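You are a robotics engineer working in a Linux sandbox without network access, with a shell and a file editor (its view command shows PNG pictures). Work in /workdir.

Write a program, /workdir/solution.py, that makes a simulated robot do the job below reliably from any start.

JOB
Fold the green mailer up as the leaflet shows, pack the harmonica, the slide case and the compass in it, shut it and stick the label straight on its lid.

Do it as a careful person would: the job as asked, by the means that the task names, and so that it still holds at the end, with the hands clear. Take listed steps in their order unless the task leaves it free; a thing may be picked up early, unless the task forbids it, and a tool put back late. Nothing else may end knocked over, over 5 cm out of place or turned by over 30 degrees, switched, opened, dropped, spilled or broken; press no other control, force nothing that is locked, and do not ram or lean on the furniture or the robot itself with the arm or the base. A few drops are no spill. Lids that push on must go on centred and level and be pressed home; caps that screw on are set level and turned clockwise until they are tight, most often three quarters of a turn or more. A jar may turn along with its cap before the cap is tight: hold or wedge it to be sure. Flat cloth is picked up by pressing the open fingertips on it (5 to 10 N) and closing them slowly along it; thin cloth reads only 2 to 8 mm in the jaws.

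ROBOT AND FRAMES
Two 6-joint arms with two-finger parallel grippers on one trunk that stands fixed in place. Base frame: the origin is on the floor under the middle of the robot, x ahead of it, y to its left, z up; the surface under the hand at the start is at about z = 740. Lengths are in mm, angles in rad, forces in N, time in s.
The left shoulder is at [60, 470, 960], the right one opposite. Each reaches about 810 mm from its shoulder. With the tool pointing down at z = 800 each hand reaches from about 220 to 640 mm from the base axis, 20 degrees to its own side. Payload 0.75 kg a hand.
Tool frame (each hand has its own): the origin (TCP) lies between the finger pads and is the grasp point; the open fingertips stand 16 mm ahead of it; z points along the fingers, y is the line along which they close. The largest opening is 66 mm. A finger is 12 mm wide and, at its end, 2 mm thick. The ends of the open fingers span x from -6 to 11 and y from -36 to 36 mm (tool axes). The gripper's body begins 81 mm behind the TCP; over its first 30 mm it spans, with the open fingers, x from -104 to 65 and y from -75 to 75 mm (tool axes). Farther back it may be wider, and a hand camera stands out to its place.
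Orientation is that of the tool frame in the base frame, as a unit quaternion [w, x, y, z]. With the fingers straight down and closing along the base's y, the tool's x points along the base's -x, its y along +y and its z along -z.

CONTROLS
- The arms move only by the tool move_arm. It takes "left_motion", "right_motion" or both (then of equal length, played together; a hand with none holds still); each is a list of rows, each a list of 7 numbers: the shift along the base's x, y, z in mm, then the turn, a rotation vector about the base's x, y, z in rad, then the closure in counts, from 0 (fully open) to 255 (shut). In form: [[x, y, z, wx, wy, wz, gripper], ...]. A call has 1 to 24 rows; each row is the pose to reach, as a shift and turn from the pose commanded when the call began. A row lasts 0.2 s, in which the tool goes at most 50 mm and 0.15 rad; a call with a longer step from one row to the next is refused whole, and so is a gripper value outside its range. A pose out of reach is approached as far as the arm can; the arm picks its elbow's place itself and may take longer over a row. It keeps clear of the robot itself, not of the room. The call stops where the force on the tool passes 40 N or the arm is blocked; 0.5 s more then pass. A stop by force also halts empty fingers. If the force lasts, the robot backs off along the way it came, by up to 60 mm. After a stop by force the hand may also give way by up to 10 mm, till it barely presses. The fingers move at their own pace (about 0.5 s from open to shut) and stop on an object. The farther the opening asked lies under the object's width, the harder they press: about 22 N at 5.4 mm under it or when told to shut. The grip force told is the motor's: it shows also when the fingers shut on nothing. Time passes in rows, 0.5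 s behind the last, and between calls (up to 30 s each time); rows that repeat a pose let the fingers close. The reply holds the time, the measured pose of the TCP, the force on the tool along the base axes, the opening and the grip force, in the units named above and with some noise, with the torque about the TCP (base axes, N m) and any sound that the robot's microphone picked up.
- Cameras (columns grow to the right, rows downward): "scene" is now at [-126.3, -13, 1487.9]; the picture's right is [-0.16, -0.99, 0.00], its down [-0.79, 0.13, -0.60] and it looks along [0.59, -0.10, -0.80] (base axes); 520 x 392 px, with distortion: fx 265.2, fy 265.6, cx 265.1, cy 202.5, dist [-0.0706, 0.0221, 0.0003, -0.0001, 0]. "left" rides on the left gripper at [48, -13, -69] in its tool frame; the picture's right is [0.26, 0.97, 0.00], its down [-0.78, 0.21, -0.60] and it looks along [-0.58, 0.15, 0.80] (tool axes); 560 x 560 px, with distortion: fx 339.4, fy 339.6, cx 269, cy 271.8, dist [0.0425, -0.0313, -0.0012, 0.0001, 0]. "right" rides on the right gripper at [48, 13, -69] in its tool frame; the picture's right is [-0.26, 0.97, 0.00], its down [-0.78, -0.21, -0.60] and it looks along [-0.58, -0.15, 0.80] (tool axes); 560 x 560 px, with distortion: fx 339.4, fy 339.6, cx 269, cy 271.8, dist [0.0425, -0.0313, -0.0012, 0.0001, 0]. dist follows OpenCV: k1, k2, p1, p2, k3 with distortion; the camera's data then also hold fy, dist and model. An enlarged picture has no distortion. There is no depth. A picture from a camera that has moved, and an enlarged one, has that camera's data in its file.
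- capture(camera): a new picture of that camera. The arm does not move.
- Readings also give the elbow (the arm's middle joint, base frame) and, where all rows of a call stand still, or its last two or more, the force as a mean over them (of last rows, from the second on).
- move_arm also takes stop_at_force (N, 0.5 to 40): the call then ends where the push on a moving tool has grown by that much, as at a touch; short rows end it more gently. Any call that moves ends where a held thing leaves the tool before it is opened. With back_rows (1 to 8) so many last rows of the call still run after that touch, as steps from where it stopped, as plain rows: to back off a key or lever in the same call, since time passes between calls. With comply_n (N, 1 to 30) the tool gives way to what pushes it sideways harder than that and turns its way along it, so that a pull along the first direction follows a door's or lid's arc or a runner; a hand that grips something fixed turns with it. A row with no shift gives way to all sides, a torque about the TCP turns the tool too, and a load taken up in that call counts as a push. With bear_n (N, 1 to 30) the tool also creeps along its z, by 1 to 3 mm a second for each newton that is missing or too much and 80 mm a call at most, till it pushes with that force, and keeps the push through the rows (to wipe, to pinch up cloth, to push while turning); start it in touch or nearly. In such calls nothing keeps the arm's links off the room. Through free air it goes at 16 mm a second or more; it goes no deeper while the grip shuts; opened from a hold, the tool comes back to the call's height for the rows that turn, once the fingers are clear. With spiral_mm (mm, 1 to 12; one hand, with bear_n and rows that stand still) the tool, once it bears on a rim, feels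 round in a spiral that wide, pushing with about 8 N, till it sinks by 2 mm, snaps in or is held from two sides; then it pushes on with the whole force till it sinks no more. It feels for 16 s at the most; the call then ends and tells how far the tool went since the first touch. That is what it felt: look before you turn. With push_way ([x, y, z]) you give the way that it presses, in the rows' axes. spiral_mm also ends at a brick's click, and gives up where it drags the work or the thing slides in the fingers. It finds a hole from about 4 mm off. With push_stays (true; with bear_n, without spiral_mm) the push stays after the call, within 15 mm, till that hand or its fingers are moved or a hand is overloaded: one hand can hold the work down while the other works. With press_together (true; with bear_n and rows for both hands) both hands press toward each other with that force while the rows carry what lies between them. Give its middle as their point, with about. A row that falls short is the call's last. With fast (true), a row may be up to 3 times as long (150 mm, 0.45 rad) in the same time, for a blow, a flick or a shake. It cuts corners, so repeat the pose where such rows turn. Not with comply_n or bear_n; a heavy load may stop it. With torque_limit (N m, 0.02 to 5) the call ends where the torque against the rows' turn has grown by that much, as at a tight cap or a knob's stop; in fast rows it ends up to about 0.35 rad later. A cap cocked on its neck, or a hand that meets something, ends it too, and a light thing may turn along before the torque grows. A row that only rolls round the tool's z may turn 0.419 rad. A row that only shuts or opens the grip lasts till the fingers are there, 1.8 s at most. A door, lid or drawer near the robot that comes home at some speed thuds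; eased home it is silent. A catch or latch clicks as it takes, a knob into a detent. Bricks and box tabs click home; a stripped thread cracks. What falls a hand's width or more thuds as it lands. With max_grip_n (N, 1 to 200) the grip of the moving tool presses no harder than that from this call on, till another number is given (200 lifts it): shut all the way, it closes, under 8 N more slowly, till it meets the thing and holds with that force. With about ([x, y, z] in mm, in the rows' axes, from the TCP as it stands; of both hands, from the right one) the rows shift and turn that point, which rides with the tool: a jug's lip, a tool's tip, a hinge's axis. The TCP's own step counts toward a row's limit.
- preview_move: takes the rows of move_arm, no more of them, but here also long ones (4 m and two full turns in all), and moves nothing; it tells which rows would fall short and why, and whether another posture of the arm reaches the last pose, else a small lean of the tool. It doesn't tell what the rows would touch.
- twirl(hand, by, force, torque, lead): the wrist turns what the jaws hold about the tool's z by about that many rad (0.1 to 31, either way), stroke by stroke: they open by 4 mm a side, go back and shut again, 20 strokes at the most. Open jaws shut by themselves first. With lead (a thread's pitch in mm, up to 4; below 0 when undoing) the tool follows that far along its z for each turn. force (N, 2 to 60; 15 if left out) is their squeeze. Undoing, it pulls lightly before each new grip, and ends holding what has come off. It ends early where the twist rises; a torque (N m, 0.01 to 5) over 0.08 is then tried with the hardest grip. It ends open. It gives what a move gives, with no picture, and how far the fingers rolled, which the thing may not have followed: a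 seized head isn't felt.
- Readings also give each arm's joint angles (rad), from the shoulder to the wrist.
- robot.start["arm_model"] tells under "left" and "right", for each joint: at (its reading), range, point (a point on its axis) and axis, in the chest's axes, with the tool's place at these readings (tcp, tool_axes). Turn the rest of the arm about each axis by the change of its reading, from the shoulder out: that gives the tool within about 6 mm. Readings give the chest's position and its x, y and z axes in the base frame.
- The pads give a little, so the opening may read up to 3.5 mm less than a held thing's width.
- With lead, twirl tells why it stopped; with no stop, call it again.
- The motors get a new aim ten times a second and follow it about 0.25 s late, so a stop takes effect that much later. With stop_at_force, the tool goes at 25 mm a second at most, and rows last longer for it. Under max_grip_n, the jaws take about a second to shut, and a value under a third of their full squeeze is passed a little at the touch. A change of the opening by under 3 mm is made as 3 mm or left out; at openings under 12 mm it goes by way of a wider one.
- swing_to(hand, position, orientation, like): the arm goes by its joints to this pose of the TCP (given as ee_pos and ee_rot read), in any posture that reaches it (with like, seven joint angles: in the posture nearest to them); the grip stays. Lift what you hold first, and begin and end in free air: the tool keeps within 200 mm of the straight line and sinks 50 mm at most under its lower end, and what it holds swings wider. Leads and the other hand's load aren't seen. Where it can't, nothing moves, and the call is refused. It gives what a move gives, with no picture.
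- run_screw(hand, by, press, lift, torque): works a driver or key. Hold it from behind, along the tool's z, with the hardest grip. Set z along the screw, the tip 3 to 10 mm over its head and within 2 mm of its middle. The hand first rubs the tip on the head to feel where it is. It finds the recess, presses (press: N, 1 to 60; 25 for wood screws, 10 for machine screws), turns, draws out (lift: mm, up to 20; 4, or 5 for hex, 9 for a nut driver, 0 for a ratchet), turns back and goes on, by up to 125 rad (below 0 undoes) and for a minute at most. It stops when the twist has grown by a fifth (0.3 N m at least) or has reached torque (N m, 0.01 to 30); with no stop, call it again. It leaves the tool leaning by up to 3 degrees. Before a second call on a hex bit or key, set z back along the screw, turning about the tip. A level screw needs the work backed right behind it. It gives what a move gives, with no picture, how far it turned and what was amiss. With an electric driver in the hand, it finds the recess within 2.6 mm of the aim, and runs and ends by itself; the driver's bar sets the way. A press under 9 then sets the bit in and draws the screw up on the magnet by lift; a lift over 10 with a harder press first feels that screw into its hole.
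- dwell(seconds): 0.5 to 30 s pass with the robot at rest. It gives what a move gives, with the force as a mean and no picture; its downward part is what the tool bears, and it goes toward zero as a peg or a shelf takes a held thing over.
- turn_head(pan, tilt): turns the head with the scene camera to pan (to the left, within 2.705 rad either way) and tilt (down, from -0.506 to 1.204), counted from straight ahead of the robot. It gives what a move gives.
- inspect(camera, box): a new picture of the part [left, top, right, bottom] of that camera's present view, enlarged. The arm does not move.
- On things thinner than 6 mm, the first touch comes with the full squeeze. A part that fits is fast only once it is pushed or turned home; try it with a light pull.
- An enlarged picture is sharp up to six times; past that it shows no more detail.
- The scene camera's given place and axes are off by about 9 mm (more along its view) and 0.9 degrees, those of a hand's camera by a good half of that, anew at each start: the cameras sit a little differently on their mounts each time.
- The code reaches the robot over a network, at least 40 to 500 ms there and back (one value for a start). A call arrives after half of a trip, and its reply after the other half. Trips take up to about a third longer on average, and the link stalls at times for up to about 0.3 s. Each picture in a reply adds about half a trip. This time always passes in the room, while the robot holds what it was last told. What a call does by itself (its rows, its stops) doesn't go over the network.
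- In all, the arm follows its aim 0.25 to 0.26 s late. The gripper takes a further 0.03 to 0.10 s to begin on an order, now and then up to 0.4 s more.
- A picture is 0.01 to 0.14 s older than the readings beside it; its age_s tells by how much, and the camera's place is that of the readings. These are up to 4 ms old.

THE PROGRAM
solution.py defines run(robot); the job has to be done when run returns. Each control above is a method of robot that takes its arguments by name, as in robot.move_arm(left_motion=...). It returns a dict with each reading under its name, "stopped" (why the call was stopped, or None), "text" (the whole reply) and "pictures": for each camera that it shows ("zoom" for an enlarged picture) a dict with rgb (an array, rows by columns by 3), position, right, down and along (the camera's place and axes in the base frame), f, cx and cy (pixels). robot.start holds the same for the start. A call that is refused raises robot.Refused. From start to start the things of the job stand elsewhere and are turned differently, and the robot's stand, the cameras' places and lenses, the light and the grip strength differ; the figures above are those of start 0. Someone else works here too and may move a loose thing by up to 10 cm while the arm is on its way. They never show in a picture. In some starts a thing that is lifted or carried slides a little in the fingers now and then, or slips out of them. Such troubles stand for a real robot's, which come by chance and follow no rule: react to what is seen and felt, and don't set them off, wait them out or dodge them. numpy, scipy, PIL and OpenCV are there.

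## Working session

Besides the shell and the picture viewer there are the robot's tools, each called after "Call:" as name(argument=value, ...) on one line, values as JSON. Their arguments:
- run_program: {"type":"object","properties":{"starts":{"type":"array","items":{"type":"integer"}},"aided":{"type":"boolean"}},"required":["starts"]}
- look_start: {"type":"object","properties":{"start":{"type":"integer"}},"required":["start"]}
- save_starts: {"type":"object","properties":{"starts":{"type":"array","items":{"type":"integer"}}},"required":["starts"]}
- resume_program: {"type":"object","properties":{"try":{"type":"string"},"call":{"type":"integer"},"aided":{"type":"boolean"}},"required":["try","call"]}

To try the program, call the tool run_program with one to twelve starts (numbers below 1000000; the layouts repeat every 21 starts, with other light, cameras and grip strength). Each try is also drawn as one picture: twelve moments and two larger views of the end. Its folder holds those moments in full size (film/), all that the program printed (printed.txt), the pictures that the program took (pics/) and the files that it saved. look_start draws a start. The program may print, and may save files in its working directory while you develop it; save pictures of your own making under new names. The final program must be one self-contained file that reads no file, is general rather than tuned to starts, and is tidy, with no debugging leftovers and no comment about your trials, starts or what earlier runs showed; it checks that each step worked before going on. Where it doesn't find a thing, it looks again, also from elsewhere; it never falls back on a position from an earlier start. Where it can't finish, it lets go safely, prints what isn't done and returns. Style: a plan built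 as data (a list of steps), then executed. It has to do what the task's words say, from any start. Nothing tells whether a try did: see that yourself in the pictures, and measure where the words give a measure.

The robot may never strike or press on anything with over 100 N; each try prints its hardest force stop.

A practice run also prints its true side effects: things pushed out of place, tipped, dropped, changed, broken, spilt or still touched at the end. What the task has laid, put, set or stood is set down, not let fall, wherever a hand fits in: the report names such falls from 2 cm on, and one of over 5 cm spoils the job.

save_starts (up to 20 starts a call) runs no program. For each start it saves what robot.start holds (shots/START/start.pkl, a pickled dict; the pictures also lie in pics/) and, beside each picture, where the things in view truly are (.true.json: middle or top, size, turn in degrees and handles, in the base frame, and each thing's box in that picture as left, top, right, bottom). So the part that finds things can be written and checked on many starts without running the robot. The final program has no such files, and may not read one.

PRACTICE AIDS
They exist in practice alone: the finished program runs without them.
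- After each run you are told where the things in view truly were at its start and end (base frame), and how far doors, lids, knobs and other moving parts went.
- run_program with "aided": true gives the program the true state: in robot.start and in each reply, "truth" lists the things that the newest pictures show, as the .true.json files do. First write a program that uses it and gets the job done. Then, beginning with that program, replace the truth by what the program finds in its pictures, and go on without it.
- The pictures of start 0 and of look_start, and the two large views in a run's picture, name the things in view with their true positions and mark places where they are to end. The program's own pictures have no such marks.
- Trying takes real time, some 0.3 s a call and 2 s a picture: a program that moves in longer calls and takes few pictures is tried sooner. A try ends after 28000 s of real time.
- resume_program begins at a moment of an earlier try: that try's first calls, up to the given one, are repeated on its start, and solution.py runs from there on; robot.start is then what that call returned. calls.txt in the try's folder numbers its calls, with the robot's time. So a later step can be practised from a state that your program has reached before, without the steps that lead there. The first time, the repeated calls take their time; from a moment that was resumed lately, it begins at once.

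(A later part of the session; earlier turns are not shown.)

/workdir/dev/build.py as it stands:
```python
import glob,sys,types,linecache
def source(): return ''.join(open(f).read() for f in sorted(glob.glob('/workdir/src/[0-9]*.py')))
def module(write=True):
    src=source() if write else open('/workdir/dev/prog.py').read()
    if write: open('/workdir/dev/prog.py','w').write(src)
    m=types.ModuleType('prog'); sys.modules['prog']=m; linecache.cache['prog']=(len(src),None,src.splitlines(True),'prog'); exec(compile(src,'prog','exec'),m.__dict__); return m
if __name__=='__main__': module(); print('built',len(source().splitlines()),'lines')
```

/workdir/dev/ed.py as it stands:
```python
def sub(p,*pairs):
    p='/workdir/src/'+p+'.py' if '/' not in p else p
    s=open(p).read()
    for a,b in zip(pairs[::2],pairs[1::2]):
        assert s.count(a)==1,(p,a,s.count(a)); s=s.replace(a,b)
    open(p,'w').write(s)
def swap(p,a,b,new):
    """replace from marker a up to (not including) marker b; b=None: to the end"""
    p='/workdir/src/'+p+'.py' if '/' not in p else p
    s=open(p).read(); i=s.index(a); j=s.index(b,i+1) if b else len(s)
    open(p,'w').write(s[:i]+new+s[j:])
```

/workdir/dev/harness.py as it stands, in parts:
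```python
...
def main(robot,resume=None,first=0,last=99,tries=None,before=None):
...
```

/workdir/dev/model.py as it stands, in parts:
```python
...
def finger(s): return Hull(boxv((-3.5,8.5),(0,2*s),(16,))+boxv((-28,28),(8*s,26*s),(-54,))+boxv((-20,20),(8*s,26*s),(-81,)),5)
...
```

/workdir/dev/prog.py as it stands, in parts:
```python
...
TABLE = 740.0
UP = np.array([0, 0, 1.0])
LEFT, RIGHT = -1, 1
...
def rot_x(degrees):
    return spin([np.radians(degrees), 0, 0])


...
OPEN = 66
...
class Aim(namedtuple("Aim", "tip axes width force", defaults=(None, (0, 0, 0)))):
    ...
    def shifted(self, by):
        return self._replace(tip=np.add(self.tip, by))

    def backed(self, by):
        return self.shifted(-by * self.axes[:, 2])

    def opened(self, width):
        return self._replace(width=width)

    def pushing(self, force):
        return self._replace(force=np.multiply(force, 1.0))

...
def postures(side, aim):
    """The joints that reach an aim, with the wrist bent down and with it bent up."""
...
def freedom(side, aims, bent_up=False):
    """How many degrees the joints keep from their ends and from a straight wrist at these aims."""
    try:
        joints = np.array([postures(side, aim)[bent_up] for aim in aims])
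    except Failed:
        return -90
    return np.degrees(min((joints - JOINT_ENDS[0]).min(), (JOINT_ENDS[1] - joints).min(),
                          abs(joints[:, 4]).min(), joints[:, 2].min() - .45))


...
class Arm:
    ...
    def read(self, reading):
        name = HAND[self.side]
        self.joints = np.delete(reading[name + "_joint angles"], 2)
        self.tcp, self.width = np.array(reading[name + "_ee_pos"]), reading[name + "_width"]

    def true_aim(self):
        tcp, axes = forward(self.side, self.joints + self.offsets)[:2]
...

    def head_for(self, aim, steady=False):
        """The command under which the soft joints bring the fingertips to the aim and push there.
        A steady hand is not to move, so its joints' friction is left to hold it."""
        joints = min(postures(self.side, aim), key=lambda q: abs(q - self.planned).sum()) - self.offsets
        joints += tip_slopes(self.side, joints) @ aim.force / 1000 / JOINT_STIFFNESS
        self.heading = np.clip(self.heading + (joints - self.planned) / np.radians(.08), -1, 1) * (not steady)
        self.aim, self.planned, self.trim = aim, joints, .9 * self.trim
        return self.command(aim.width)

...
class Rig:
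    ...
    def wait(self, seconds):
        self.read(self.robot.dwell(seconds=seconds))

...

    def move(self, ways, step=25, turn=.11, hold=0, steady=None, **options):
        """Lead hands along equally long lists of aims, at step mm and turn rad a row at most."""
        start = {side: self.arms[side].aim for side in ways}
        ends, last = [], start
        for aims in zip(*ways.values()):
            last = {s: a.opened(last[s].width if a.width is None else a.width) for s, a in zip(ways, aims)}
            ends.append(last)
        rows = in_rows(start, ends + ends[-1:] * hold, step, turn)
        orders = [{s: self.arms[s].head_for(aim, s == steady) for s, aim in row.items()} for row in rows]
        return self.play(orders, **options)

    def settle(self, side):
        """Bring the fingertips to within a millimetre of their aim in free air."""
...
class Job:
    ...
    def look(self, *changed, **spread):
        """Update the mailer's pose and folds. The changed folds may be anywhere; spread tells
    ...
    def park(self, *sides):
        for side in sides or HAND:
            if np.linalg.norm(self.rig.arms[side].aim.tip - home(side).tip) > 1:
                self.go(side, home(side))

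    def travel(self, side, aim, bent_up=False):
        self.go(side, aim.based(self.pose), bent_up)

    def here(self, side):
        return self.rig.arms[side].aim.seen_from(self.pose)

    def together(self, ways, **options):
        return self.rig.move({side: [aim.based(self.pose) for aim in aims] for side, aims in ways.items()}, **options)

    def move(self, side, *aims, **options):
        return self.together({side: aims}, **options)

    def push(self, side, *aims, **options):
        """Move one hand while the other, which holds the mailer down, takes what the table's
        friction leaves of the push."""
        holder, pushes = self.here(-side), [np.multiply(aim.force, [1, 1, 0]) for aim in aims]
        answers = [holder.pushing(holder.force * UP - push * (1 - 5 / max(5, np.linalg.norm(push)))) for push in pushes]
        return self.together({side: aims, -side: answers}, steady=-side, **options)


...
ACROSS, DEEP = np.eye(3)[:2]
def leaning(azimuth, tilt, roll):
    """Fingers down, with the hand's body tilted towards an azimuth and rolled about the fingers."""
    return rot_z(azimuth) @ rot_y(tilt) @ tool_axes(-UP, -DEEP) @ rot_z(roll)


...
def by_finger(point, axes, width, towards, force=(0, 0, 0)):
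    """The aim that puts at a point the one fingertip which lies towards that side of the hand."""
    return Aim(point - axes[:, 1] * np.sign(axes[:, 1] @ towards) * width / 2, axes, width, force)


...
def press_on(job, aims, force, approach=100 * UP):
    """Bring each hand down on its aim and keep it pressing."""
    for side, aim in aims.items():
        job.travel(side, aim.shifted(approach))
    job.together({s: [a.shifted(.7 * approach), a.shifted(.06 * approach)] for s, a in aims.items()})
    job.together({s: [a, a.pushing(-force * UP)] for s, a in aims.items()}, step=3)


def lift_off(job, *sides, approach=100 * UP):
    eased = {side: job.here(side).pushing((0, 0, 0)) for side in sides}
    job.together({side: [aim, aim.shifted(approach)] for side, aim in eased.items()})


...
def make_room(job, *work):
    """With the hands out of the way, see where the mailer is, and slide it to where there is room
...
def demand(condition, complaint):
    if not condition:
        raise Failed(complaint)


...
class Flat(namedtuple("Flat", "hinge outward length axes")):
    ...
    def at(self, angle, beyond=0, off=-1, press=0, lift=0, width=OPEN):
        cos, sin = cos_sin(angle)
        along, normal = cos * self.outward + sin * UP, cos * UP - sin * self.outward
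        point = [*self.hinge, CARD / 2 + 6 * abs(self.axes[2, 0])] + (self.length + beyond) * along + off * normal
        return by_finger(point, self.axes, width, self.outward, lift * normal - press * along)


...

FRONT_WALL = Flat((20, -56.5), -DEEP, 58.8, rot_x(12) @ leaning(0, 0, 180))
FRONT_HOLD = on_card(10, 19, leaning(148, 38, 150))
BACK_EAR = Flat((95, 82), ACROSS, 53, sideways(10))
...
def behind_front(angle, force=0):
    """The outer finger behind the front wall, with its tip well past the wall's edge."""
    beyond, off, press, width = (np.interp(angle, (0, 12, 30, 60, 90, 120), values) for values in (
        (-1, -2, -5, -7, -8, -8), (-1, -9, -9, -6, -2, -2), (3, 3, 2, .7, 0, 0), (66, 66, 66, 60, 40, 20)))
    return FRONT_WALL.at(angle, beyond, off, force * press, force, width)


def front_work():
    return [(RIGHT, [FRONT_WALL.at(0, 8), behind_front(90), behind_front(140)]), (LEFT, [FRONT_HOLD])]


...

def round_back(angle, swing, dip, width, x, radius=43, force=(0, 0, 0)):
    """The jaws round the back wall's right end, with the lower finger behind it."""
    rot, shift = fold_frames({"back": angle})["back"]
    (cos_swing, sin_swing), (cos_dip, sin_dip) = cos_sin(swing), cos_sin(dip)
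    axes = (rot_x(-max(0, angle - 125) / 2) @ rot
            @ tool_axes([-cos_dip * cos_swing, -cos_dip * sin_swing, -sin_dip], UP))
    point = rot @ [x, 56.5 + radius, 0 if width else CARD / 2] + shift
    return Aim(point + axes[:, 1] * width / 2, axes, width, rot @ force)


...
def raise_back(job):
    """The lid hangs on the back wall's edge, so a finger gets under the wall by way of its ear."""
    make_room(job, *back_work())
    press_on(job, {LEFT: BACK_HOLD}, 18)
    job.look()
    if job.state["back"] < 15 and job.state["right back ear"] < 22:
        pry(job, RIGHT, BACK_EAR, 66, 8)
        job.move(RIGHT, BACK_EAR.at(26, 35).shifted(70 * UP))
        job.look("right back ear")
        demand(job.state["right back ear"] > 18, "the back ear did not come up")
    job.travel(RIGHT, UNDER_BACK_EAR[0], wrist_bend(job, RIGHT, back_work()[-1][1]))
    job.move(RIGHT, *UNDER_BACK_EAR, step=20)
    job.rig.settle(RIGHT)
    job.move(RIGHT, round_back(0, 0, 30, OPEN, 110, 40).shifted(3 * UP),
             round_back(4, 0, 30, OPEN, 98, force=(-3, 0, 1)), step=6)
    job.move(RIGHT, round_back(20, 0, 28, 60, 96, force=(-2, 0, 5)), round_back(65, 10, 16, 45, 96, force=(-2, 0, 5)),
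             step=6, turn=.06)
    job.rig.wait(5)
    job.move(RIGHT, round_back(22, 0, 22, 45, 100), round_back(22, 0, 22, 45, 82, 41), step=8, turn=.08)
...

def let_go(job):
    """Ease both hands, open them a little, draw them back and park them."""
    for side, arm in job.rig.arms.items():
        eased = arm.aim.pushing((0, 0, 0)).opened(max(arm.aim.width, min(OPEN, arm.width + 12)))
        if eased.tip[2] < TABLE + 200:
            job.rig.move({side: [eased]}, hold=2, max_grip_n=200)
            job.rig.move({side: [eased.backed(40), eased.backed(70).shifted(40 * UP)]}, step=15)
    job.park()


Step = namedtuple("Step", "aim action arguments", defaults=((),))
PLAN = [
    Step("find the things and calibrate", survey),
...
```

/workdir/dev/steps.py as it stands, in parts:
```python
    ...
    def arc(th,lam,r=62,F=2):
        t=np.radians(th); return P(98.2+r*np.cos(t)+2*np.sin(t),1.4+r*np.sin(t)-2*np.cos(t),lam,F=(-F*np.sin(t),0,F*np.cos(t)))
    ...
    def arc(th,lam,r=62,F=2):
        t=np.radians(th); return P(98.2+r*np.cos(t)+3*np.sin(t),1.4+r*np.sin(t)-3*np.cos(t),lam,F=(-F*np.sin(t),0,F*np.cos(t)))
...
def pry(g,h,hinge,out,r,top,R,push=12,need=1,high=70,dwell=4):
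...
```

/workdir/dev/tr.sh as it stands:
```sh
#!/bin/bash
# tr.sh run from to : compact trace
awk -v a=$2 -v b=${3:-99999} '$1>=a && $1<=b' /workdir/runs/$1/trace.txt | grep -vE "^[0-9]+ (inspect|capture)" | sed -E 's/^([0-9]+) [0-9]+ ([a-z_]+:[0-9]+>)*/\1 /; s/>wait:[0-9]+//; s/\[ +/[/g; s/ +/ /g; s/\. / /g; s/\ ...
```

```bash
cd /workdir; cat > /tmp/e.py <<'E'
import sys; sys.path.insert(0,'/workdir/dev')
from ed import *
sub('20_arms','joints = np.array([postures(side, aim)[bent_up] for aim in aims])','joints = np.unwrap([postures(side, aim)[bent_up] for aim in aims], axis=0)',
'keep from their ends and from a straight wrist at these aims','keep from their ends and from a straight wrist along these aims',
'''    def head_for(self, aim, steady=False):
        """The command under which the soft joints bring the fingertips to the aim and push there.
        A steady hand is not to move, so its joints' friction is left to hold it."""''','''    def head_for(self, aim):
        """The command under which the soft joints bring the fingertips to the aim and push there."""''',
', -1, 1) * (not steady)',', -1, 1)','hold=0, steady=None, **options','hold=0, **options','head_for(aim, s == steady)','head_for(aim)',
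'''        self.tcp, self.width = np.array(reading[name + "_ee_pos"]), reading[name + "_width"]
''','''        self.tcp, self.width = np.array(reading[name + "_ee_pos"]), reading[name + "_width"]
        self.squeeze = reading[name + "_grasp_force"]
''')
swap('50_job','    def push(self',None,'''    def push(self, side, *aims, **options):
        """Move one hand while the other, which holds the mailer down, answers most of its push."""
        holder = self.here(-side)
        answers = [holder.pushing(holder.force * UP - np.multiply(aim.force, [.8, .8, 0])) for aim in aims]
        return self.together({side: aims, -side: answers}, **options)

''')
swap('65_walls','def front_work','def round_back','''def nipping(tilt, down=0, width=61):
    """The inner fingertip on the floor beside the front crease, the outer one at the wall's cut edge."""
    return by_finger(np.array([45, -53, 4.0]), rot_x(-tilt) @ leaning(0, 0, 180), width, DEEP, -down * UP)


def front_work():
    return [(RIGHT, [nipping(10), nipping(32)]), (LEFT, [FRONT_HOLD]),
            (RIGHT, [behind_front(angle) for angle in (12, 90, 140)])]


def square_blank(job):
    make_room(job, *front_work())


def nip_front(job):
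    """Squeeze the wall's edge against a finger that presses on the floor, and roll the hand about that finger."""
    start = nipping(-2.5, 0, OPEN)
    job.travel(RIGHT, start.shifted(70 * UP))
    job.move(RIGHT, start.shifted(45 * UP), start.shifted(6 * UP))
    job.rig.settle(RIGHT)
    job.move(RIGHT, start, start.pushing(-19 * UP), step=2.5)
    job.move(RIGHT, nipping(-2.5, 19, 63).opened(50), hold=4, max_grip_n=11)
    job.move(RIGHT, *[nipping(tilt, 19).opened(50) for tilt in (8, 20, 32)], turn=.06)
    job.rig.wait(12)
    job.move(RIGHT, nipping(17, 8).opened(50), turn=.06)
    job.move(RIGHT, nipping(17, 8).opened(OPEN), hold=1, max_grip_n=200)
    job.move(RIGHT, nipping(10).shifted(-8 * DEEP + 5 * UP).opened(OPEN), nipping(0).shifted(-15 * DEEP + 70 * UP).opened(OPEN),
             step=12)


def raise_front(job):
    make_room(job, *front_work())
    if job.state["front"] < 9:
        nip_front(job)
        job.state["front"] = 15
        job.park()
        job.look("front")
        demand(job.state["front"] >= 9, "the front wall did not come up")
    press_on(job, {LEFT: FRONT_HOLD}, 21)
    job.look()
    start = job.state["front"]
    job.travel(RIGHT, behind_front(start).shifted(50 * UP - 12 * DEEP))
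    job.move(RIGHT, behind_front(start).shifted(-12 * DEEP), step=12)
    job.move(RIGHT, *[behind_front(a, 4) for a in np.linspace(start, 140, 14)], step=6)
    job.rig.wait(20)
    job.move(RIGHT, *[behind_front(a) for a in np.linspace(130, 68, 5)], step=10)
    job.move(RIGHT, job.here(RIGHT).shifted(60 * UP))
    job.state["front"] = 80
    lift_off(job, LEFT)
    job.park()
    job.look("front")
    demand(job.state["front"] > 70, "the front wall does not stand")


''')
sub('65_walls','(3, 3, 2, .7, 0, 0)','(1.7, 1.7, 1.2, .6, 0, 0)')
swap('90_plan','def let_go','Step = ','''def let_go(job):
    """Ease both hands, open what they grip, draw them back and park them."""
    for side, arm in sorted(job.rig.arms.items(), key=lambda item: -item[1].aim.tip[2]):
        eased = arm.aim.pushing((0, 0, 0))
        if eased.tip[2] < TABLE + 200:
            gripping = arm.squeeze > 4 and arm.width > 1
            job.rig.move({side: [eased.opened(OPEN) if gripping else eased]}, hold=2, max_grip_n=200)
            job.rig.move({side: [arm.aim.backed(40), arm.aim.backed(70).shifted(40 * UP)]}, step=15)
    job.park()


''')
E
python3 /tmp/e.py; python3 dev/build.py; cat solution.py
```

```text
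built 1463 lines
import sys; sys.path.insert(0,'/workdir/dev')
from harness import *
def run(robot): main(robot,tries=1)
```

Call:
run_program(starts=[11,0,6], aided=true)

```text
start 11: the program ran to its end; ended at 261 s after 146 calls; force stops 0; side effects: none; picture: runs/077_start11/film.png
truly, at the start (base frame, mm): green mailer middle [356.0, -4.0, 741.0], turned -90.0 degrees; harmonica middle [379.0, -297.0, 757.0], turned 5.0 degrees; green mailer inside top [360.0, -4.0, 743.0], turned -90.0 degrees; slide case middle [365.0, -468.0, 756.0], turned 6.0 degrees; compass middle [402.0, -382.0, 756.0], turned -18.0 degrees; label middle [367.0, 372.0, 815.0], turned -97.0 degrees; green mailer front wall middle [271.0, -4.0, 741.0], turned to 0.0 degrees (shut 90.0, open 0.0); green mailer left front ear middle [272.0, 116.0, 741.0], turned to -0.0 degrees (shut 90.0, open 0.0); green mailer left outer wall middle [357.0, 123.0, 741.0], turned to -0.0 degrees (shut 90.0, open 0.0); green mailer right front ear middle [271.0, -123.0, 741.0], turned to -0.0 degrees (shut 90.0, open 0.0); green mailer back wall middle [442.0, -5.0, 741.0], turned to -0.0 degrees (shut 90.0, open 0.0); green mailer right outer wall middle [355.0, -132.0, 741.0], turned to -0.0 degrees (shut 90.0, open 0.0); green mailer left wall top middle [357.0, 156.0, 741.0], turned to 0.0 degrees (shut 90.0, open 0.0); green mailer left back ear middle [441.0, 115.0, 741.0], turned to 0.0 degrees (shut 90.0, open 0.0); green mailer right wall top middle [355.0, -164.0, 741.0], turned to 0.0 degrees (shut 90.0, open 0.0); green mailer left inner wall middle [357.0, 187.0, 741.0], turned to 0.0 degrees (shut 90.0, open 0.0)
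truly, at the end (base frame, mm): green mailer middle [389.0, 19.0, 741.0], turned -87.0 degrees; harmonica middle [379.0, -297.0, 757.0], turned 5.0 degrees; green mailer inside top [393.0, 19.0, 743.0], turned -87.0 degrees; slide case middle [365.0, -468.0, 756.0], turned 6.0 degrees; compass middle [402.0, -382.0, 756.0], turned -18.0 degrees; label middle [367.0, 372.0, 815.0], turned -97.0 degrees; label feeder middle [412.0, 366.0, 777.0], turned -97.0 degrees; keepsake board middle [382.0, -382.0, 744.0], turned 2.0 degrees; green mailer left inner wall middle [378.0, 210.0, 742.0], turned to -0.0 degrees (shut 90.0, open 0.0); green mailer left wall top middle [380.0, 178.0, 742.0], turned to 0.0 degrees (shut 90.0, open 0.0); green mailer left front ear middle [322.0, 135.0, 769.0], turned to -0.9 degrees (shut 90.0, open 0.0); green mailer right inner wall middle [400.0, -173.0, 742.0], turned to -0.0 degrees (shut 90.0, open 0.0); green mailer left outer wall middle [382.0, 146.0, 742.0], turned to 0.0 degrees (shut 90.0, open 0.0); green mailer right front ear middle [336.0, -105.0, 769.0], turned to -0.9 degrees (shut 90.0, open 0.0); green mailer right wall top middle [398.0, -141.0, 742.0], turned to -0.0 degrees (shut 90.0, open 0.0); green mailer right outer wall middle [396.0, -109.0, 742.0], turned to 0.0 degrees (shut 90.0, open 0.0)
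truly, parts that move: green mailer front wall turns from 90 (shut) to 0 (open) degrees: 0 at the start, 0 to 140.7 on the way, 83.6 at the end; green mailer left front ear turns from 90 (shut) to 0 (open) degrees: -0 at the start, -12.3 to -0 on the way, -0.9 at the end; green mailer left outer wall turns from 90 (shut) to 0 (open) degrees: -0 at the start, -0 to 0.1 on the way, 0 at the end; green mailer right front ear turns from 90 (shut) to 0 (open) degrees: -0 at the start, -12.3 to -0 on the way, -0.9 at the end; green mailer back wall turns from 90 (shut) to 0 (open) degrees: -0 at the start, -0 to 0.1 on the way, 0 at the end; green mailer right outer wall turns from 90 (shut) to 0 (open) degrees: -0 at the start, -0 to 0.1 on the way, 0 at the end; green mailer left wall top turns from 90 (shut) to 0 (open) degrees: 0 at the start, 0 to 0 on the way, 0 at the end; green mailer left back ear turns from 90 (shut) to 0 (open) degrees: 0 at the start, 0 to 0.1 on the way, 0.1 at the end
Trouble while trying to raise the back wall: the back ear did not come up
FAILED 3 raise the back wall @120 381,14,-86.7 d[ 0.1 -0.3  0.3] F=84/83

start 0: the program ran to its end; ended at 308 s after 177 calls; force stops 0; side effects: none; picture: runs/077_start0/film.png
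truly, at the start (base frame, mm): green mailer middle [363.0, -69.0, 741.0], turned -113.0 degrees; harmonica middle [482.0, -531.0, 757.0], turned -179.0 degrees; green mailer inside top [367.0, -71.0, 743.0], turned -113.0 degrees; slide case middle [508.0, -362.0, 756.0], turned -178.0 degrees; compass middle [465.0, -445.0, 756.0], turned 158.0 degrees; label middle [400.0, 259.0, 815.0], turned -92.0 degrees; green mailer front wall middle [285.0, -36.0, 741.0], turned to 0.0 degrees (shut 90.0, open 0.0); green mailer left front ear middle [333.0, 74.0, 741.0], turned to -0.0 degrees (shut 90.0, open 0.0); green mailer left outer wall middle [413.0, 48.0, 741.0], turned to -0.0 degrees (shut 90.0, open 0.0); green mailer right front ear middle [239.0, -147.0, 741.0], turned to -0.0 degrees (shut 90.0, open 0.0); green mailer left wall top middle [426.0, 78.0, 741.0], turned to 0.0 degrees (shut 90.0, open 0.0); green mailer right outer wall middle [314.0, -187.0, 741.0], turned to -0.0 degrees (shut 90.0, open 0.0); green mailer back wall middle [442.0, -103.0, 741.0], turned to -0.0 degrees (shut 90.0, open 0.0); green mailer left inner wall middle [438.0, 107.0, 741.0], turned to 0.0 degrees (shut 90.0, open 0.0); green mailer left back ear middle [488.0, 8.0, 741.0], turned to 0.0 degrees (shut 90.0, open 0.0); green mailer right wall top middle [301.0, -216.0, 741.0], turned to 0.0 degrees (shut 90.0, open 0.0)
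truly, at the end (base frame, mm): green mailer middle [349.0, -26.0, 742.0], turned -85.0 degrees; harmonica middle [482.0, -531.0, 757.0], turned -179.0 degrees; green mailer inside top [353.0, -26.0, 743.0], turned -85.0 degrees; slide case middle [508.0, -362.0, 756.0], turned -178.0 degrees; compass middle [465.0, -445.0, 756.0], turned 158.0 degrees; label middle [400.0, 259.0, 815.0], turned -92.0 degrees; label feeder middle [445.0, 258.0, 777.0], turned -92.0 degrees; keepsake board middle [485.0, -446.0, 744.0], turned 178.0 degrees; green mailer right inner wall middle [366.0, -217.0, 742.0], turned to -0.0 degrees (shut 90.0, open 0.0); green mailer right front ear middle [300.0, -151.0, 769.0], turned to -0.7 degrees (shut 90.0, open 0.0); green mailer right wall top middle [363.0, -185.0, 742.0], turned to -0.0 degrees (shut 90.0, open 0.0); green mailer left inner wall middle [331.0, 165.0, 742.0], turned to 0.0 degrees (shut 90.0, open 0.0); green mailer right outer wall middle [360.0, -153.0, 742.0], turned to 0.1 degrees (shut 90.0, open 0.0); green mailer left wall top middle [334.0, 133.0, 742.0], turned to 0.0 degrees (shut 90.0, open 0.0); green mailer left front ear middle [278.0, 88.0, 769.0], turned to -0.7 degrees (shut 90.0, open 0.0); green mailer left outer wall middle [337.0, 101.0, 742.0], turned to 0.0 degrees (shut 90.0, open 0.0)
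truly, parts that move: green mailer front wall turns from 90 (shut) to 0 (open) degrees: 0 at the start, 0 to 141.9 on the way, 84.3 at the end; green mailer left front ear turns from 90 (shut) to 0 (open) degrees: -0 at the start, -14.8 to -0 on the way, -0.7 at the end; green mailer left outer wall turns from 90 (shut) to 0 (open) degrees: -0 at the start, -0 to 0.2 on the way, 0 at the end; green mailer right front ear turns from 90 (shut) to 0 (open) degrees: -0 at the start, -14.8 to -0 on the way, -0.7 at the end; green mailer left wall top turns from 90 (shut) to 0 (open) degrees: 0 at the start, 0 to 0 on the way, 0 at the end; green mailer right outer wall turns from 90 (shut) to 0 (open) degrees: -0 at the start, -0 to 0.1 on the way, 0.1 at the end; green mailer back wall turns from 90 (shut) to 0 (open) degrees: -0 at the start, -0 to -0 on the way, 0 at the end; green mailer left inner wall turns from 90 (shut) to 0 (open) degrees: 0 at the start, 0 to 0 on the way, 0 at the end
Trouble while trying to raise the back wall: the back ear did not come up
FAILED 3 raise the back wall @139 351,-25,-84.7 d[-0.4  0.2  0.3] F=85/84

start 6: the program ran to its end; ended at 237 s after 152 calls; force stops 0; side effects: none; picture: runs/077_start6/film.png
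truly, at the start (base frame, mm): green mailer middle [281.0, 69.0, 741.0], turned -80.0 degrees; harmonica middle [502.0, -326.0, 757.0], turned -57.0 degrees; green mailer inside top [285.0, 70.0, 743.0], turned -80.0 degrees; slide case middle [346.0, -395.0, 756.0], turned -56.0 degrees; compass middle [439.0, -386.0, 756.0], turned -80.0 degrees; label middle [358.0, 344.0, 815.0], turned -56.0 degrees; green mailer back wall middle [365.0, 85.0, 741.0], turned to -0.0 degrees (shut 90.0, open 0.0); keepsake board middle [429.0, -369.0, 744.0], turned -60.0 degrees; green mailer right back ear middle [385.0, -34.0, 741.0], turned to 0.0 degrees (shut 90.0, open 0.0); green mailer lid middle [448.0, 100.0, 741.0], turned to -0.0 degrees (shut 90.0, open 0.0); green mailer right outer wall middle [304.0, -56.0, 741.0], turned to -0.0 degrees (shut 90.0, open 0.0); green mailer left back ear middle [342.0, 202.0, 741.0], turned to 0.0 degrees (shut 90.0, open 0.0); green mailer front wall middle [197.0, 54.0, 741.0], turned to 0.0 degrees (shut 90.0, open 0.0); green mailer right lid wing middle [468.0, -7.0, 741.0], turned to 0.0 degrees (shut 90.0, open 0.0); green mailer right wall top middle [310.0, -88.0, 741.0], turned to 0.0 degrees (shut 90.0, open 0.0); green mailer left outer wall middle [258.0, 195.0, 741.0], turned to -0.0 degrees (shut 90.0, open 0.0)
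truly, at the end (base frame, mm): green mailer middle [376.0, 28.0, 742.0], turned -83.0 degrees; harmonica middle [502.0, -326.0, 757.0], turned -57.0 degrees; green mailer inside top [380.0, 28.0, 743.0], turned -83.0 degrees; slide case middle [346.0, -395.0, 756.0], turned -56.0 degrees; compass middle [439.0, -386.0, 756.0], turned -80.0 degrees; label middle [358.0, 344.0, 815.0], turned -56.0 degrees; label feeder middle [395.0, 369.0, 777.0], turned -56.0 degrees; keepsake board middle [429.0, -369.0, 744.0], turned -60.0 degrees; green mailer left inner wall middle [354.0, 218.0, 742.0], turned to 0.0 degrees (shut 90.0, open 0.0); green mailer left wall top middle [358.0, 186.0, 742.0], turned to 0.0 degrees (shut 90.0, open 0.0); green mailer left front ear middle [303.0, 139.0, 769.0], turned to -0.8 degrees (shut 90.0, open 0.0); green mailer right inner wall middle [399.0, -163.0, 742.0], turned to -0.0 degrees (shut 90.0, open 0.0); green mailer left outer wall middle [361.0, 154.0, 742.0], turned to 0.0 degrees (shut 90.0, open 0.0); green mailer right front ear middle [331.0, -98.0, 769.0], turned to -0.8 degrees (shut 90.0, open 0.0); green mailer right wall top middle [395.0, -131.0, 742.0], turned to -0.0 degrees (shut 90.0, open 0.0); green mailer left back ear middle [446.0, 157.0, 742.0], turned to 0.2 degrees (shut 90.0, open 0.0)
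truly, parts that move: green mailer back wall turns from 90 (shut) to 0 (open) degrees: -0 at the start, -0 to 0.1 on the way, 0 at the end; green mailer right back ear turns from 90 (shut) to 0 (open) degrees: 0 at the start, 0 to 0.4 on the way, 0 at the end; green mailer lid turns from 90 (shut) to 0 (open) degrees: -0 at the start, -0 to -0 on the way, -0 at the end; green mailer right outer wall turns from 90 (shut) to 0 (open) degrees: -0 at the start, -0 to 0.2 on the way, 0 at the end; green mailer left back ear turns from 90 (shut) to 0 (open) degrees: 0 at the start, 0 to 0.2 on the way, 0.2 at the end; green mailer front wall turns from 90 (shut) to 0 (open) degrees: 0 at the start, 0 to 140.6 on the way, 83.5 at the end; green mailer right lid wing turns from 90 (shut) to 0 (open) degrees: 0 at the start, 0 to 0.1 on the way, 0.1 at the end; green mailer right wall top turns from 90 (shut) to 0 (open) degrees: 0 at the start, 0 to 0 on the way, -0 at the end
Trouble while trying to raise the back wall: the back ear did not come up
FAILED 3 raise the back wall @126 375,16,-83.8 d[ 0.5 -1.2 -0.2] F=84/83
```

```bash
cd /workdir; dev/tr.sh 077_start11 78 146; echo; dev/tr.sh 077_start0 160 177
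```

```text
78 LOOK 386,1,-90.6 d[-0.1 0.5 0.5] 
78 END 1 square the blank True 386,1,-90.6 d[-0.1 0.5 0.5]
78 SNAP 2 raise the front wall
79 LOOK 387,1,-90.6 d[0.1 0.5 0.5] 
83 nip_front:1285 |r [45 -87 6] e[0.1 -1.3 -2.2] f[-2 1 1] w66/0 
84 settle:456 |r [47 -86 6] e[1.8 0.2 -2.1] f[-7 4 -3] w66/0 
85 settle:456 |r [44 -83 10] e[-0.9 2.6 1.5] f[1 -1 -4] w66/0 
86 settle:456 |r [47 -86 8] e[2 -0.1 -0.8] f[-8 4 -3] w66/0 
87 nip_front:1287 |r [48 -87 1] e[3.2 -1.3 -1.4] f[-2 3 25] w65/0 
88 nip_front:1288 |r [48 -86 1] e[3.5 -1.1 -1.2] f[10 -6 22] w58/10 
89 nip_front:1289 |r [49 -81 18] e[3.7 -2.4 -1.9] f[10 -9 21] w55/9 
90 wait:372 |l [-429 -113 259] e[-0.8 -2.6 -1.7] f[1 2 1] w0/19 |r [48 -81 18] e[3.5 -2.2 -1.8] f[5 -6 21] w55/10 
91 nip_front:1291 |r [48 -84 12] e[2.9 -1.7 -1.3] f[-6 4 3] w50/0 
92 nip_front:1292 |r [47 -85 14] e[1.9 -2.3 0.7] f[-1 0 1] w66/0 
93 nip_front:1293 |r [46 -98 72] e[1.4 0.4 -2 ] f[-8 4 -2] w66/0 
97 LOOK 392,2,-90.3 d[-0.5 -0 -0.3] F=18/? 
101 press_on:1130 |l [9 17 11] e[-0.9 -1.6 -1.6] f[-6 -7 2] w0/18 
102 press_on:1131 |l [10 19 6] e[0.2 -0.3 -1 ] f[4 5 25] w0/19 
103 LOOK 392,2,-90.3 d[-0.5 -0 -0.3] F=18/14 lr=0/0+-1 
107 raise_front:1309 |r [22 -94 15] e[1.6 -2 -1.9] f[-1 -1 1] w66/0 
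108 raise_front:1310 |r [20 -17 46] e[0.3 -7.7 8.2] f[7 -7 3] w20/1 
109 raise_front:1310 |r [20 -8 39] e[0.1 1.2 0.9] f[11 -10 7] w21/2 
110 wait:372 |l [10 19 6] e[-0.1 -0.3 -1 ] f[3 4 24] w0/18 |r [20 -6 37] e[0 3.2 -1 ] f[3 -6 6] w21/2 
111 raise_front:1312 |r [21 -54 52] e[1.4 -0.1 -1.2] f[-9 4 -2] w54/0 
112 raise_front:1313 |r [20 -53 113] e[0.1 0.2 0.4] f[1 -1 -3] w54/0 
113 lift_off:1136 |l [9 18 108] e[-0.8 -1.2 1.7] f[0 -2 -3] w0/19 
120 LOOK 392,3,-90.4 d[-0 -0.3 -0.3] F=84/? 
120 END 2 raise the front wall True 392,3,-90.4 d[-0 -0.3 -0.3] F=84/?
120 SNAP 3 raise the back wall
121 LOOK 392,3,-90.4 d[-0 -0.3 -0.3] F=84/? 
125 press_on:1130 |l [-2 18 9] e[-2.4 -2.2 -2.3] f[-6 -4 3] w0/18 
126 press_on:1131 |l [0 20 5] e[0.2 -0.3 -0.2] f[9 7 22] w0/19 
127 LOOK 392,3,-90.4 d[-0.1 -0.2 -0.3] F=84/83 lr=0/0+-1 
130 pry:1244 |r [124 81 12] e[0.8 -1 0.1] f[-1 2 3] w66/0 
131 pry:1245 |r [124 81 5] e[1 -0.8 -1.3] f[-4 3 14] w66/0 
132 pry:1246 |l [5 13 6] e[5 -7.2 0.1] f[1 3 5] w0/19 |r [111 79 5] e[-4.4 -3 -0.8] f[14 -4 7] w66/0 
133 pry:1247 |l [10 6 5] e[9.6 -13.8 -0.6] f[9 2 16] w0/19 |r [79 72 45] e[-5.8 -10.2 -10.3] f[7 -8 0] w66/0 
134 wait:372 |l [9 6 5] e[9.3 -13.8 -0.6] f[9 1 15] w0/18 |r [78 72 45] e[-6.9 -9.9 -9.9] f[4 -5 1] w66/0 
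135 pry:1250 |l [8 6 5] e[8.1 -13.6 -0.6] f[4 -4 22] w0/19 |r [121 83 36] e[-1.9 0.7 -0.5] f[-7 8 -3] w66/0 
136 raise_back:1351 |r [141 84 113] e[-1.1 2 -2.1] f[0 -1 -3] w66/0 
137 LOOK 381,14,-86.7 d[0.1 -0.3 0.3] F=84/83 
138 let_go:1426 |r [158 87 114] e[-1 2.6 -0.7] f[-1 0 -3] w66/0 
139 let_go:1427 |r [170 84 223] e[-0.3 0.5 -0.8] f[0 -1 -4] w66/0 
140 let_go:1426 |l [14 32 9] e[1.5 0.9 3.2] f[-1 -1 -3] w0/19 
141 let_go:1427 |l [4 -2 105] e[0 -1.7 -2.3] f[5 3 -4] w0/19 
146 END 3 raise the back wall False 381,14,-86.7 d[0.1 -0.3 0.3] F=84/83
146 SNAP end

162 pry:1244 |r [124 80 13] e[0.2 -2.4 1.3] f[0 3 2] w66/0 
163 pry:1245 |r [124 79 7] e[0.4 -3.2 0.4] f[1 -2 17] w66/0 
164 pry:1246 |l [1 16 11] e[2.8 -3.2 4.9] f[-9 0 10] w0/17 |r [114 80 7] e[-1.7 -1.6 0.7] f[16 -6 7] w66/2 
165 pry:1247 |l [6 9 10] e[8 -9.5 4.2] f[4 -1 19] w0/17 |r [79 73 48] e[-6.3 -8.9 -7.4] f[7 -6 1] w66/0 
166 wait:372 |l [6 9 10] e[7.9 -9.5 4.3] f[5 0 19] w0/17 |r [77 74 48] e[-7.5 -8.2 -7 ] f[3 -4 1] w66/0 
167 pry:1250 |l [6 9 10] e[7.9 -9.4 4.1] f[10 -1 24] w0/17 |r [123 82 36] e[0.5 0.5 0 ] f[-5 8 -2] w66/0 
168 raise_back:1351 |r [143 83 115] e[0.5 0.7 0 ] f[0 -1 -4] w66/0 
169 LOOK 351,-25,-84.7 d[-0.4 0.2 0.3] F=85/84 
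170 let_go:1426 |r [154 81 116] e[0.5 1.2 1.3] f[0 0 -3] w66/0 
171 let_go:1427 |r [165 80 224] e[-0 0.8 0.5] f[0 -1 -4] w66/0 
172 let_go:1426 |l [10 29 14] e[4.5 1.1 8.2] f[3 1 -2] w0/18 
173 let_go:1427 |l [-6 -4 105] e[-1.3 -0.3 -2.8] f[-1 0 -4] w0/17 
177 END 3 raise the back wall False 351,-25,-84.7 d[-0.4 0.2 0.3] F=85/84
177 SNAP end
```

```bash
cd /workdir; cat > /tmp/e.py <<'E'
import sys; sys.path.insert(0,'/workdir/dev')
from ed import *
swap('65_walls','def pry','FRONT_WALL =','''def pry(job, side, flat, top, press, move):
    """Stand a finger on the table, press it against the cut edge and take the edge up along its arc."""
    beside = flat.at(0, 8)
    job.travel(side, beside.shifted(70 * UP))
    job.move(side, beside.shifted(50 * UP), beside.shifted(6 * UP))
    job.move(side, beside, beside.pushing(-5 * UP), step=2.5)
    move(side, flat.at(0, 6, press=2, lift=-4), flat.at(0, press=press, lift=-4), step=2.5)
    move(side, *[flat.at(a, press=press * np.interp(a, (0, 40), (1, .75)), lift=1) for a in np.linspace(0, top, 9)], step=4)
    job.rig.wait(6)
    move(side, flat.at(.7 * top, press=4), flat.at(.5 * top, 4), flat.at(.4 * top, 14), step=10)


''')
sub('65_walls','pry(job, RIGHT, BACK_EAR, 66, 8)','pry(job, RIGHT, BACK_EAR, 66, 7, job.move)')
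E
python3 /tmp/e.py; python3 dev/build.py; sed -n 31,39p dev/steps.py; sed -n 52,62p dev/steps.py; cat > solution.py <<'E'
import sys; sys.path.insert(0,'/workdir/dev')
from harness import *
def run(robot): main(robot,resume=('077_start11',120),first=3,tries=1)
E
```

```text
built 1462 lines
def edgelift(g,h,hinge,out,r,top,R,push=6,need=1,high=70):
    o=np.array([*out,0.]); c=np.r_[hinge,1.4]; f=R[:,1]*np.sign(R[:,1]@o)*33; side=6*abs(R[2,0])
    def P(th,dr=0,fr=0,ft=0,dn=-1,dz=0):
        t=np.radians(th); e=o*np.cos(t)+Z*np.sin(t); n=Z*np.cos(t)-o*np.sin(t)
        return (c+(r+dr)*e+Z*(dz+side)+dn*n-f,R,66,-fr*e+ft*n)
    fly(g,h,*P(0,8,dz=high)[:2]); mv(g,h,P(0,8,dz=high*.7),P(0,5,dz=5),v=25); g.settle([h])
    mv(g,h,P(0,3,0,-3),P(0,0,push+1,-3),v=2.5); say(g,'edge',h)
    mv(g,h,*[P(t,0,push,need) for t in np.linspace(0,top,int(top/8)+1)],v=4); say(g,'lift',h)
    return P
def back(g):
    h='right'; P=corner
    park(g,h); hold(g,'left',(0,20),ori(258,28,170),18); sync(g)
    E=edgelift(g,h,(95,82),(1,0),53,62,spat((1,0),10,-1)); wait(g,6)
    mv(g,h,E(62),E(62,12),E(60,40,dz=50),v=12); say(g,'ear',h)
    fly(g,h,*P(0,0,30,66,x=190,r=35,dz=110)[:2],flip=True); sync(g)
    mv(g,h,P(0,0,30,66,x=160,r=35,dz=30),P(0,0,30,66,x=145,r=38,dz=5),v=20); g.settle([h])
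    mv(g,h,P(0,0,30,66,x=110,r=40,dz=3),P(4,0,30,66,x=98,F=(-3,0,1)),v=6); say(g,'under',h)
    mv(g,h,P(20,0,28,60,x=96,F=(-2,0,5)),P(65,10,16,45,x=96,F=(-2,0,5)),v=6,w=.06); say(g,'65',h); wait(g,5)
    mv(g,h,P(22,0,22,45,x=100),v=8,w=.08)
    back2(g)
```

Call:
resume_program(try="077_start11", call=120, aided=true)

```text
start 11: the program ran to its end; ended at 262 s after 26 calls; force stops 0; side effects: none; picture: runs/078_start11/film.png
truly, at the start (base frame, mm): green mailer middle [356.0, -4.0, 741.0], turned -90.0 degrees; harmonica middle [379.0, -297.0, 757.0], turned 5.0 degrees; green mailer inside top [360.0, -4.0, 743.0], turned -90.0 degrees; slide case middle [365.0, -468.0, 756.0], turned 6.0 degrees; compass middle [402.0, -382.0, 756.0], turned -18.0 degrees; label middle [367.0, 372.0, 815.0], turned -97.0 degrees; green mailer front wall middle [271.0, -4.0, 741.0], turned to 0.0 degrees (shut 90.0, open 0.0); green mailer left front ear middle [272.0, 116.0, 741.0], turned to -0.0 degrees (shut 90.0, open 0.0); green mailer left outer wall middle [357.0, 123.0, 741.0], turned to -0.0 degrees (shut 90.0, open 0.0); green mailer right front ear middle [271.0, -123.0, 741.0], turned to -0.0 degrees (shut 90.0, open 0.0); green mailer back wall middle [442.0, -5.0, 741.0], turned to -0.0 degrees (shut 90.0, open 0.0); green mailer right outer wall middle [355.0, -132.0, 741.0], turned to -0.0 degrees (shut 90.0, open 0.0); green mailer left wall top middle [357.0, 156.0, 741.0], turned to 0.0 degrees (shut 90.0, open 0.0); green mailer left back ear middle [441.0, 115.0, 741.0], turned to 0.0 degrees (shut 90.0, open 0.0); green mailer right wall top middle [355.0, -164.0, 741.0], turned to 0.0 degrees (shut 90.0, open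 0.0); green mailer left inner wall middle [357.0, 187.0, 741.0], turned to 0.0 degrees (shut 90.0, open 0.0)
truly, at the end (base frame, mm): green mailer middle [394.0, 6.0, 741.0], turned -90.0 degrees; harmonica middle [379.0, -297.0, 757.0], turned 5.0 degrees; green mailer inside top [398.0, 6.0, 743.0], turned -90.0 degrees; slide case middle [365.0, -468.0, 756.0], turned 6.0 degrees; compass middle [402.0, -382.0, 756.0], turned -18.0 degrees; label middle [367.0, 372.0, 815.0], turned -97.0 degrees; label feeder middle [412.0, 366.0, 777.0], turned -97.0 degrees; keepsake board middle [382.0, -382.0, 744.0], turned 2.0 degrees; green mailer left inner wall middle [393.0, 197.0, 742.0], turned to -0.0 degrees (shut 90.0, open 0.0); green mailer right inner wall middle [394.0, -186.0, 742.0], turned to -0.0 degrees (shut 90.0, open 0.0); green mailer left front ear middle [333.0, 125.0, 769.0], turned to -0.9 degrees (shut 90.0, open 0.0); green mailer left wall top middle [393.0, 165.0, 742.0], turned to -0.0 degrees (shut 90.0, open 0.0); green mailer right front ear middle [334.0, -114.0, 769.0], turned to -0.9 degrees (shut 90.0, open 0.0); green mailer right wall top middle [394.0, -154.0, 742.0], turned to -0.0 degrees (shut 90.0, open 0.0); green mailer left outer wall middle [393.0, 133.0, 742.0], turned to 0.1 degrees (shut 90.0, open 0.0); green mailer right outer wall middle [394.0, -122.0, 742.0], turned to 0.0 degrees (shut 90.0, open 0.0)
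truly, parts that move: green mailer front wall turns from 90 (shut) to 0 (open) degrees: 0 at the start, 0 to 140.7 on the way, 83.7 at the end; green mailer left front ear turns from 90 (shut) to 0 (open) degrees: -0 at the start, -12.3 to -0 on the way, -0.9 at the end; green mailer left outer wall turns from 90 (shut) to 0 (open) degrees: -0 at the start, -0 to 0.1 on the way, 0.1 at the end; green mailer right front ear turns from 90 (shut) to 0 (open) degrees: -0 at the start, -12.3 to -0 on the way, -0.9 at the end; green mailer back wall turns from 90 (shut) to 0 (open) degrees: -0 at the start, -0 to 0.1 on the way, 0 at the end; green mailer right outer wall turns from 90 (shut) to 0 (open) degrees: -0 at the start, -0 to 0.1 on the way, 0 at the end; green mailer left wall top turns from 90 (shut) to 0 (open) degrees: 0 at the start, 0 to 0 on the way, -0 at the end; green mailer left back ear turns from 90 (shut) to 0 (open) degrees: 0 at the start, 0 to 0.1 on the way, 0.1 at the end
Trouble while trying to raise the back wall: the back ear did not come up
FAILED 3 raise the back wall @120 391,5,-89.7 d[-0.5 -0.2  0.3] F=84/83 lr=0/0+-1 rbe=16/18 rr=0/0+-1
```

```bash
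cd /workdir; ls runs | tail -2; dev/tr.sh 078_start11 120
```

```text
077_start6
078_start11
120 SNAP 3 raise the back wall
121 LOOK 392,3,-90.4 d[-0.1 -0.3 -0.3] F=84/? 
125 press_on:1130 |l [-3 17 10] e[-2.5 -2.7 -1.8] f[-7 -3 2] w0/18 
126 press_on:1131 |l [0 19 5] e[0.4 -0.7 -0.5] f[4 4 22] w0/19 
127 LOOK 392,3,-90.4 d[0.4 0 -0.4] F=84/83 lr=0/0+-1 
130 pry:1244 |r [124 81 12] e[0.3 -1 -0.3] f[-2 2 2] w66/0 
131 pry:1245 |r [124 80 5] e[0.9 -1.5 -1.1] f[1 -1 10] w66/0 
132 pry:1246 |r [115 78 5] e[-0.8 -4.1 -1.1] f[16 -8 5] w66/0 
133 pry:1247 |r [83 77 49] e[-2.2 -5.4 -6.6] f[7 -9 1] w66/0 
134 wait:372 |l [-1 19 5] e[-1.5 -1.7 -0.5] f[5 4 20] w0/19 |r [82 77 49] e[-3.3 -5.2 -6.3] f[5 -5 1] w66/0 
135 pry:1249 |r [123 81 35] e[-0.1 -0.8 -0.7] f[-6 9 -2] w66/0 
136 raise_back:1350 |r [141 83 114] e[-1.3 0.8 -0.6] f[0 -1 -5] w66/0 
137 LOOK 391,5,-89.7 d[-0.5 -0.2 0.3] F=84/83 lr=0/0+-1 rbe=16/18 rr=0/0+-1 
138 let_go:1425 |r [143 82 116] e[-1.3 1.2 0.9] f[-1 1 -3] w66/0 
139 let_go:1426 |r [156 82 224] e[-1.1 1.3 0.7] f[0 0 -4] w66/0 
140 let_go:1425 |l [5 22 9] e[2.7 0.8 3.5] f[5 3 -4] w0/19 
141 let_go:1426 |l [-6 -11 106] e[-0.6 -0.8 -1.6] f[6 3 -3] w0/18 
146 END 3 raise the back wall False 391,5,-89.7 d[-0.5 -0.2 0.3] F=84/83 lr=0/0+-1 rbe=16/18 rr=0/0+-1
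146 SNAP end
```

```bash
cd /workdir; cat > /tmp/e.py <<'E'
import sys; sys.path.insert(0,'/workdir/dev')
from ed import *
sub('65_walls','press=press * np.interp(a, (0, 40), (1, .75)), lift=1)','press=np.interp(a, (0, 40), (press, min(press, 9))), lift=1)',
'''    if job.state["back"] < 15 and job.state["right back ear"] < 22:
        pry(job, RIGHT, BACK_EAR, 66, 7, job.move)
        job.move(RIGHT, BACK_EAR.at(26, 35).shifted(70 * UP))
        job.look("right back ear")
        demand(job.state["right back ear"] > 18, "the back ear did not come up")
''','''    for press in (9, 11, 8):
        if max(job.state["back"], job.state["right back ear"]) < 13:
            pry(job, RIGHT, BACK_EAR, 60, press, job.move)
            job.move(RIGHT, BACK_EAR.at(26, 35).shifted(70 * UP))
            job.look("right back ear")
    demand(max(job.state["back"], job.state["right back ear"]) >= 13, "the back ear did not come up")
''')
E
python3 /tmp/e.py; python3 dev/build.py
```

```text
built 1463 lines
```

Call:
resume_program(try="077_start11", call=120, aided=true)

```text
start 11: the program ran to its end; ended at 511 s after 105 calls; force stops 0; side effects: none; picture: runs/079_start11/film.png
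truly, at the start (base frame, mm): green mailer middle [356.0, -4.0, 741.0], turned -90.0 degrees; harmonica middle [379.0, -297.0, 757.0], turned 5.0 degrees; green mailer inside top [360.0, -4.0, 743.0], turned -90.0 degrees; slide case middle [365.0, -468.0, 756.0], turned 6.0 degrees; compass middle [402.0, -382.0, 756.0], turned -18.0 degrees; label middle [367.0, 372.0, 815.0], turned -97.0 degrees; green mailer front wall middle [271.0, -4.0, 741.0], turned to 0.0 degrees (shut 90.0, open 0.0); green mailer left front ear middle [272.0, 116.0, 741.0], turned to -0.0 degrees (shut 90.0, open 0.0); green mailer left outer wall middle [357.0, 123.0, 741.0], turned to -0.0 degrees (shut 90.0, open 0.0); green mailer right front ear middle [271.0, -123.0, 741.0], turned to -0.0 degrees (shut 90.0, open 0.0); green mailer back wall middle [442.0, -5.0, 741.0], turned to -0.0 degrees (shut 90.0, open 0.0); green mailer right outer wall middle [355.0, -132.0, 741.0], turned to -0.0 degrees (shut 90.0, open 0.0); green mailer left wall top middle [357.0, 156.0, 741.0], turned to 0.0 degrees (shut 90.0, open 0.0); green mailer left back ear middle [441.0, 115.0, 741.0], turned to 0.0 degrees (shut 90.0, open 0.0); green mailer right wall top middle [355.0, -164.0, 741.0], turned to 0.0 degrees (shut 90.0, open 0.0); green mailer left inner wall middle [357.0, 187.0, 741.0], turned to 0.0 degrees (shut 90.0, open 0.0)
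truly, at the end (base frame, mm): green mailer middle [393.0, 9.0, 741.0], turned -89.0 degrees; harmonica middle [379.0, -297.0, 757.0], turned 5.0 degrees; green mailer inside top [397.0, 9.0, 743.0], turned -89.0 degrees; slide case middle [365.0, -468.0, 756.0], turned 6.0 degrees; compass middle [402.0, -382.0, 756.0], turned -18.0 degrees; label middle [367.0, 372.0, 815.0], turned -97.0 degrees; label feeder middle [412.0, 366.0, 777.0], turned -97.0 degrees; keepsake board middle [382.0, -382.0, 744.0], turned 2.0 degrees; green mailer left inner wall middle [389.0, 200.0, 742.0], turned to -0.0 degrees (shut 90.0, open 0.0); green mailer right inner wall middle [397.0, -183.0, 743.0], turned to -0.0 degrees (shut 90.0, open 0.0); green mailer left wall top middle [390.0, 169.0, 742.0], turned to -0.0 degrees (shut 90.0, open 0.0); green mailer right wall top middle [397.0, -151.0, 742.0], turned to 1.1 degrees (shut 90.0, open 0.0); green mailer left front ear middle [351.0, 106.0, 775.0], turned to 81.6 degrees (shut 90.0, open 0.0); green mailer left lid wing middle [493.0, 119.0, 846.0], turned to 0.0 degrees (shut 90.0, open 0.0); green mailer left outer wall middle [391.0, 136.0, 742.0], turned to 0.5 degrees (shut 90.0, open 0.0); green mailer right front ear middle [355.0, -91.0, 775.0], turned to 80.3 degrees (shut 90.0, open 0.0)
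truly, parts that move: green mailer front wall turns from 90 (shut) to 0 (open) degrees: 0 at the start, 0 to 83.8 on the way, 74.4 at the end; green mailer left front ear turns from 90 (shut) to 0 (open) degrees: -0 at the start, -0.9 to 137.1 on the way, 81.6 at the end; green mailer left outer wall turns from 90 (shut) to 0 (open) degrees: -0 at the start, -0 to 0.6 on the way, 0.5 at the end; green mailer right front ear turns from 90 (shut) to 0 (open) degrees: -0 at the start, -0.9 to 135 on the way, 80.3 at the end; green mailer back wall turns from 90 (shut) to 0 (open) degrees: -0 at the start, -0 to 137.2 on the way, 66.5 at the end; green mailer right outer wall turns from 90 (shut) to 0 (open) degrees: -0 at the start, -0 to 0.9 on the way, 0.4 at the end; green mailer left wall top turns from 90 (shut) to 0 (open) degrees: 0 at the start, 0 to 0 on the way, -0 at the end; green mailer left back ear turns from 90 (shut) to 0 (open) degrees: 0 at the start, -1.2 to 140.2 on the way, 83.5 at the end
ok to 5 @225 391,8,-88.7 d[ 0.5 -0.3  0.3] F=75/? B=63/? lfe=81/81 lbe=84/? rfe=81/80 rbe=83/? rr=0/1+0
```

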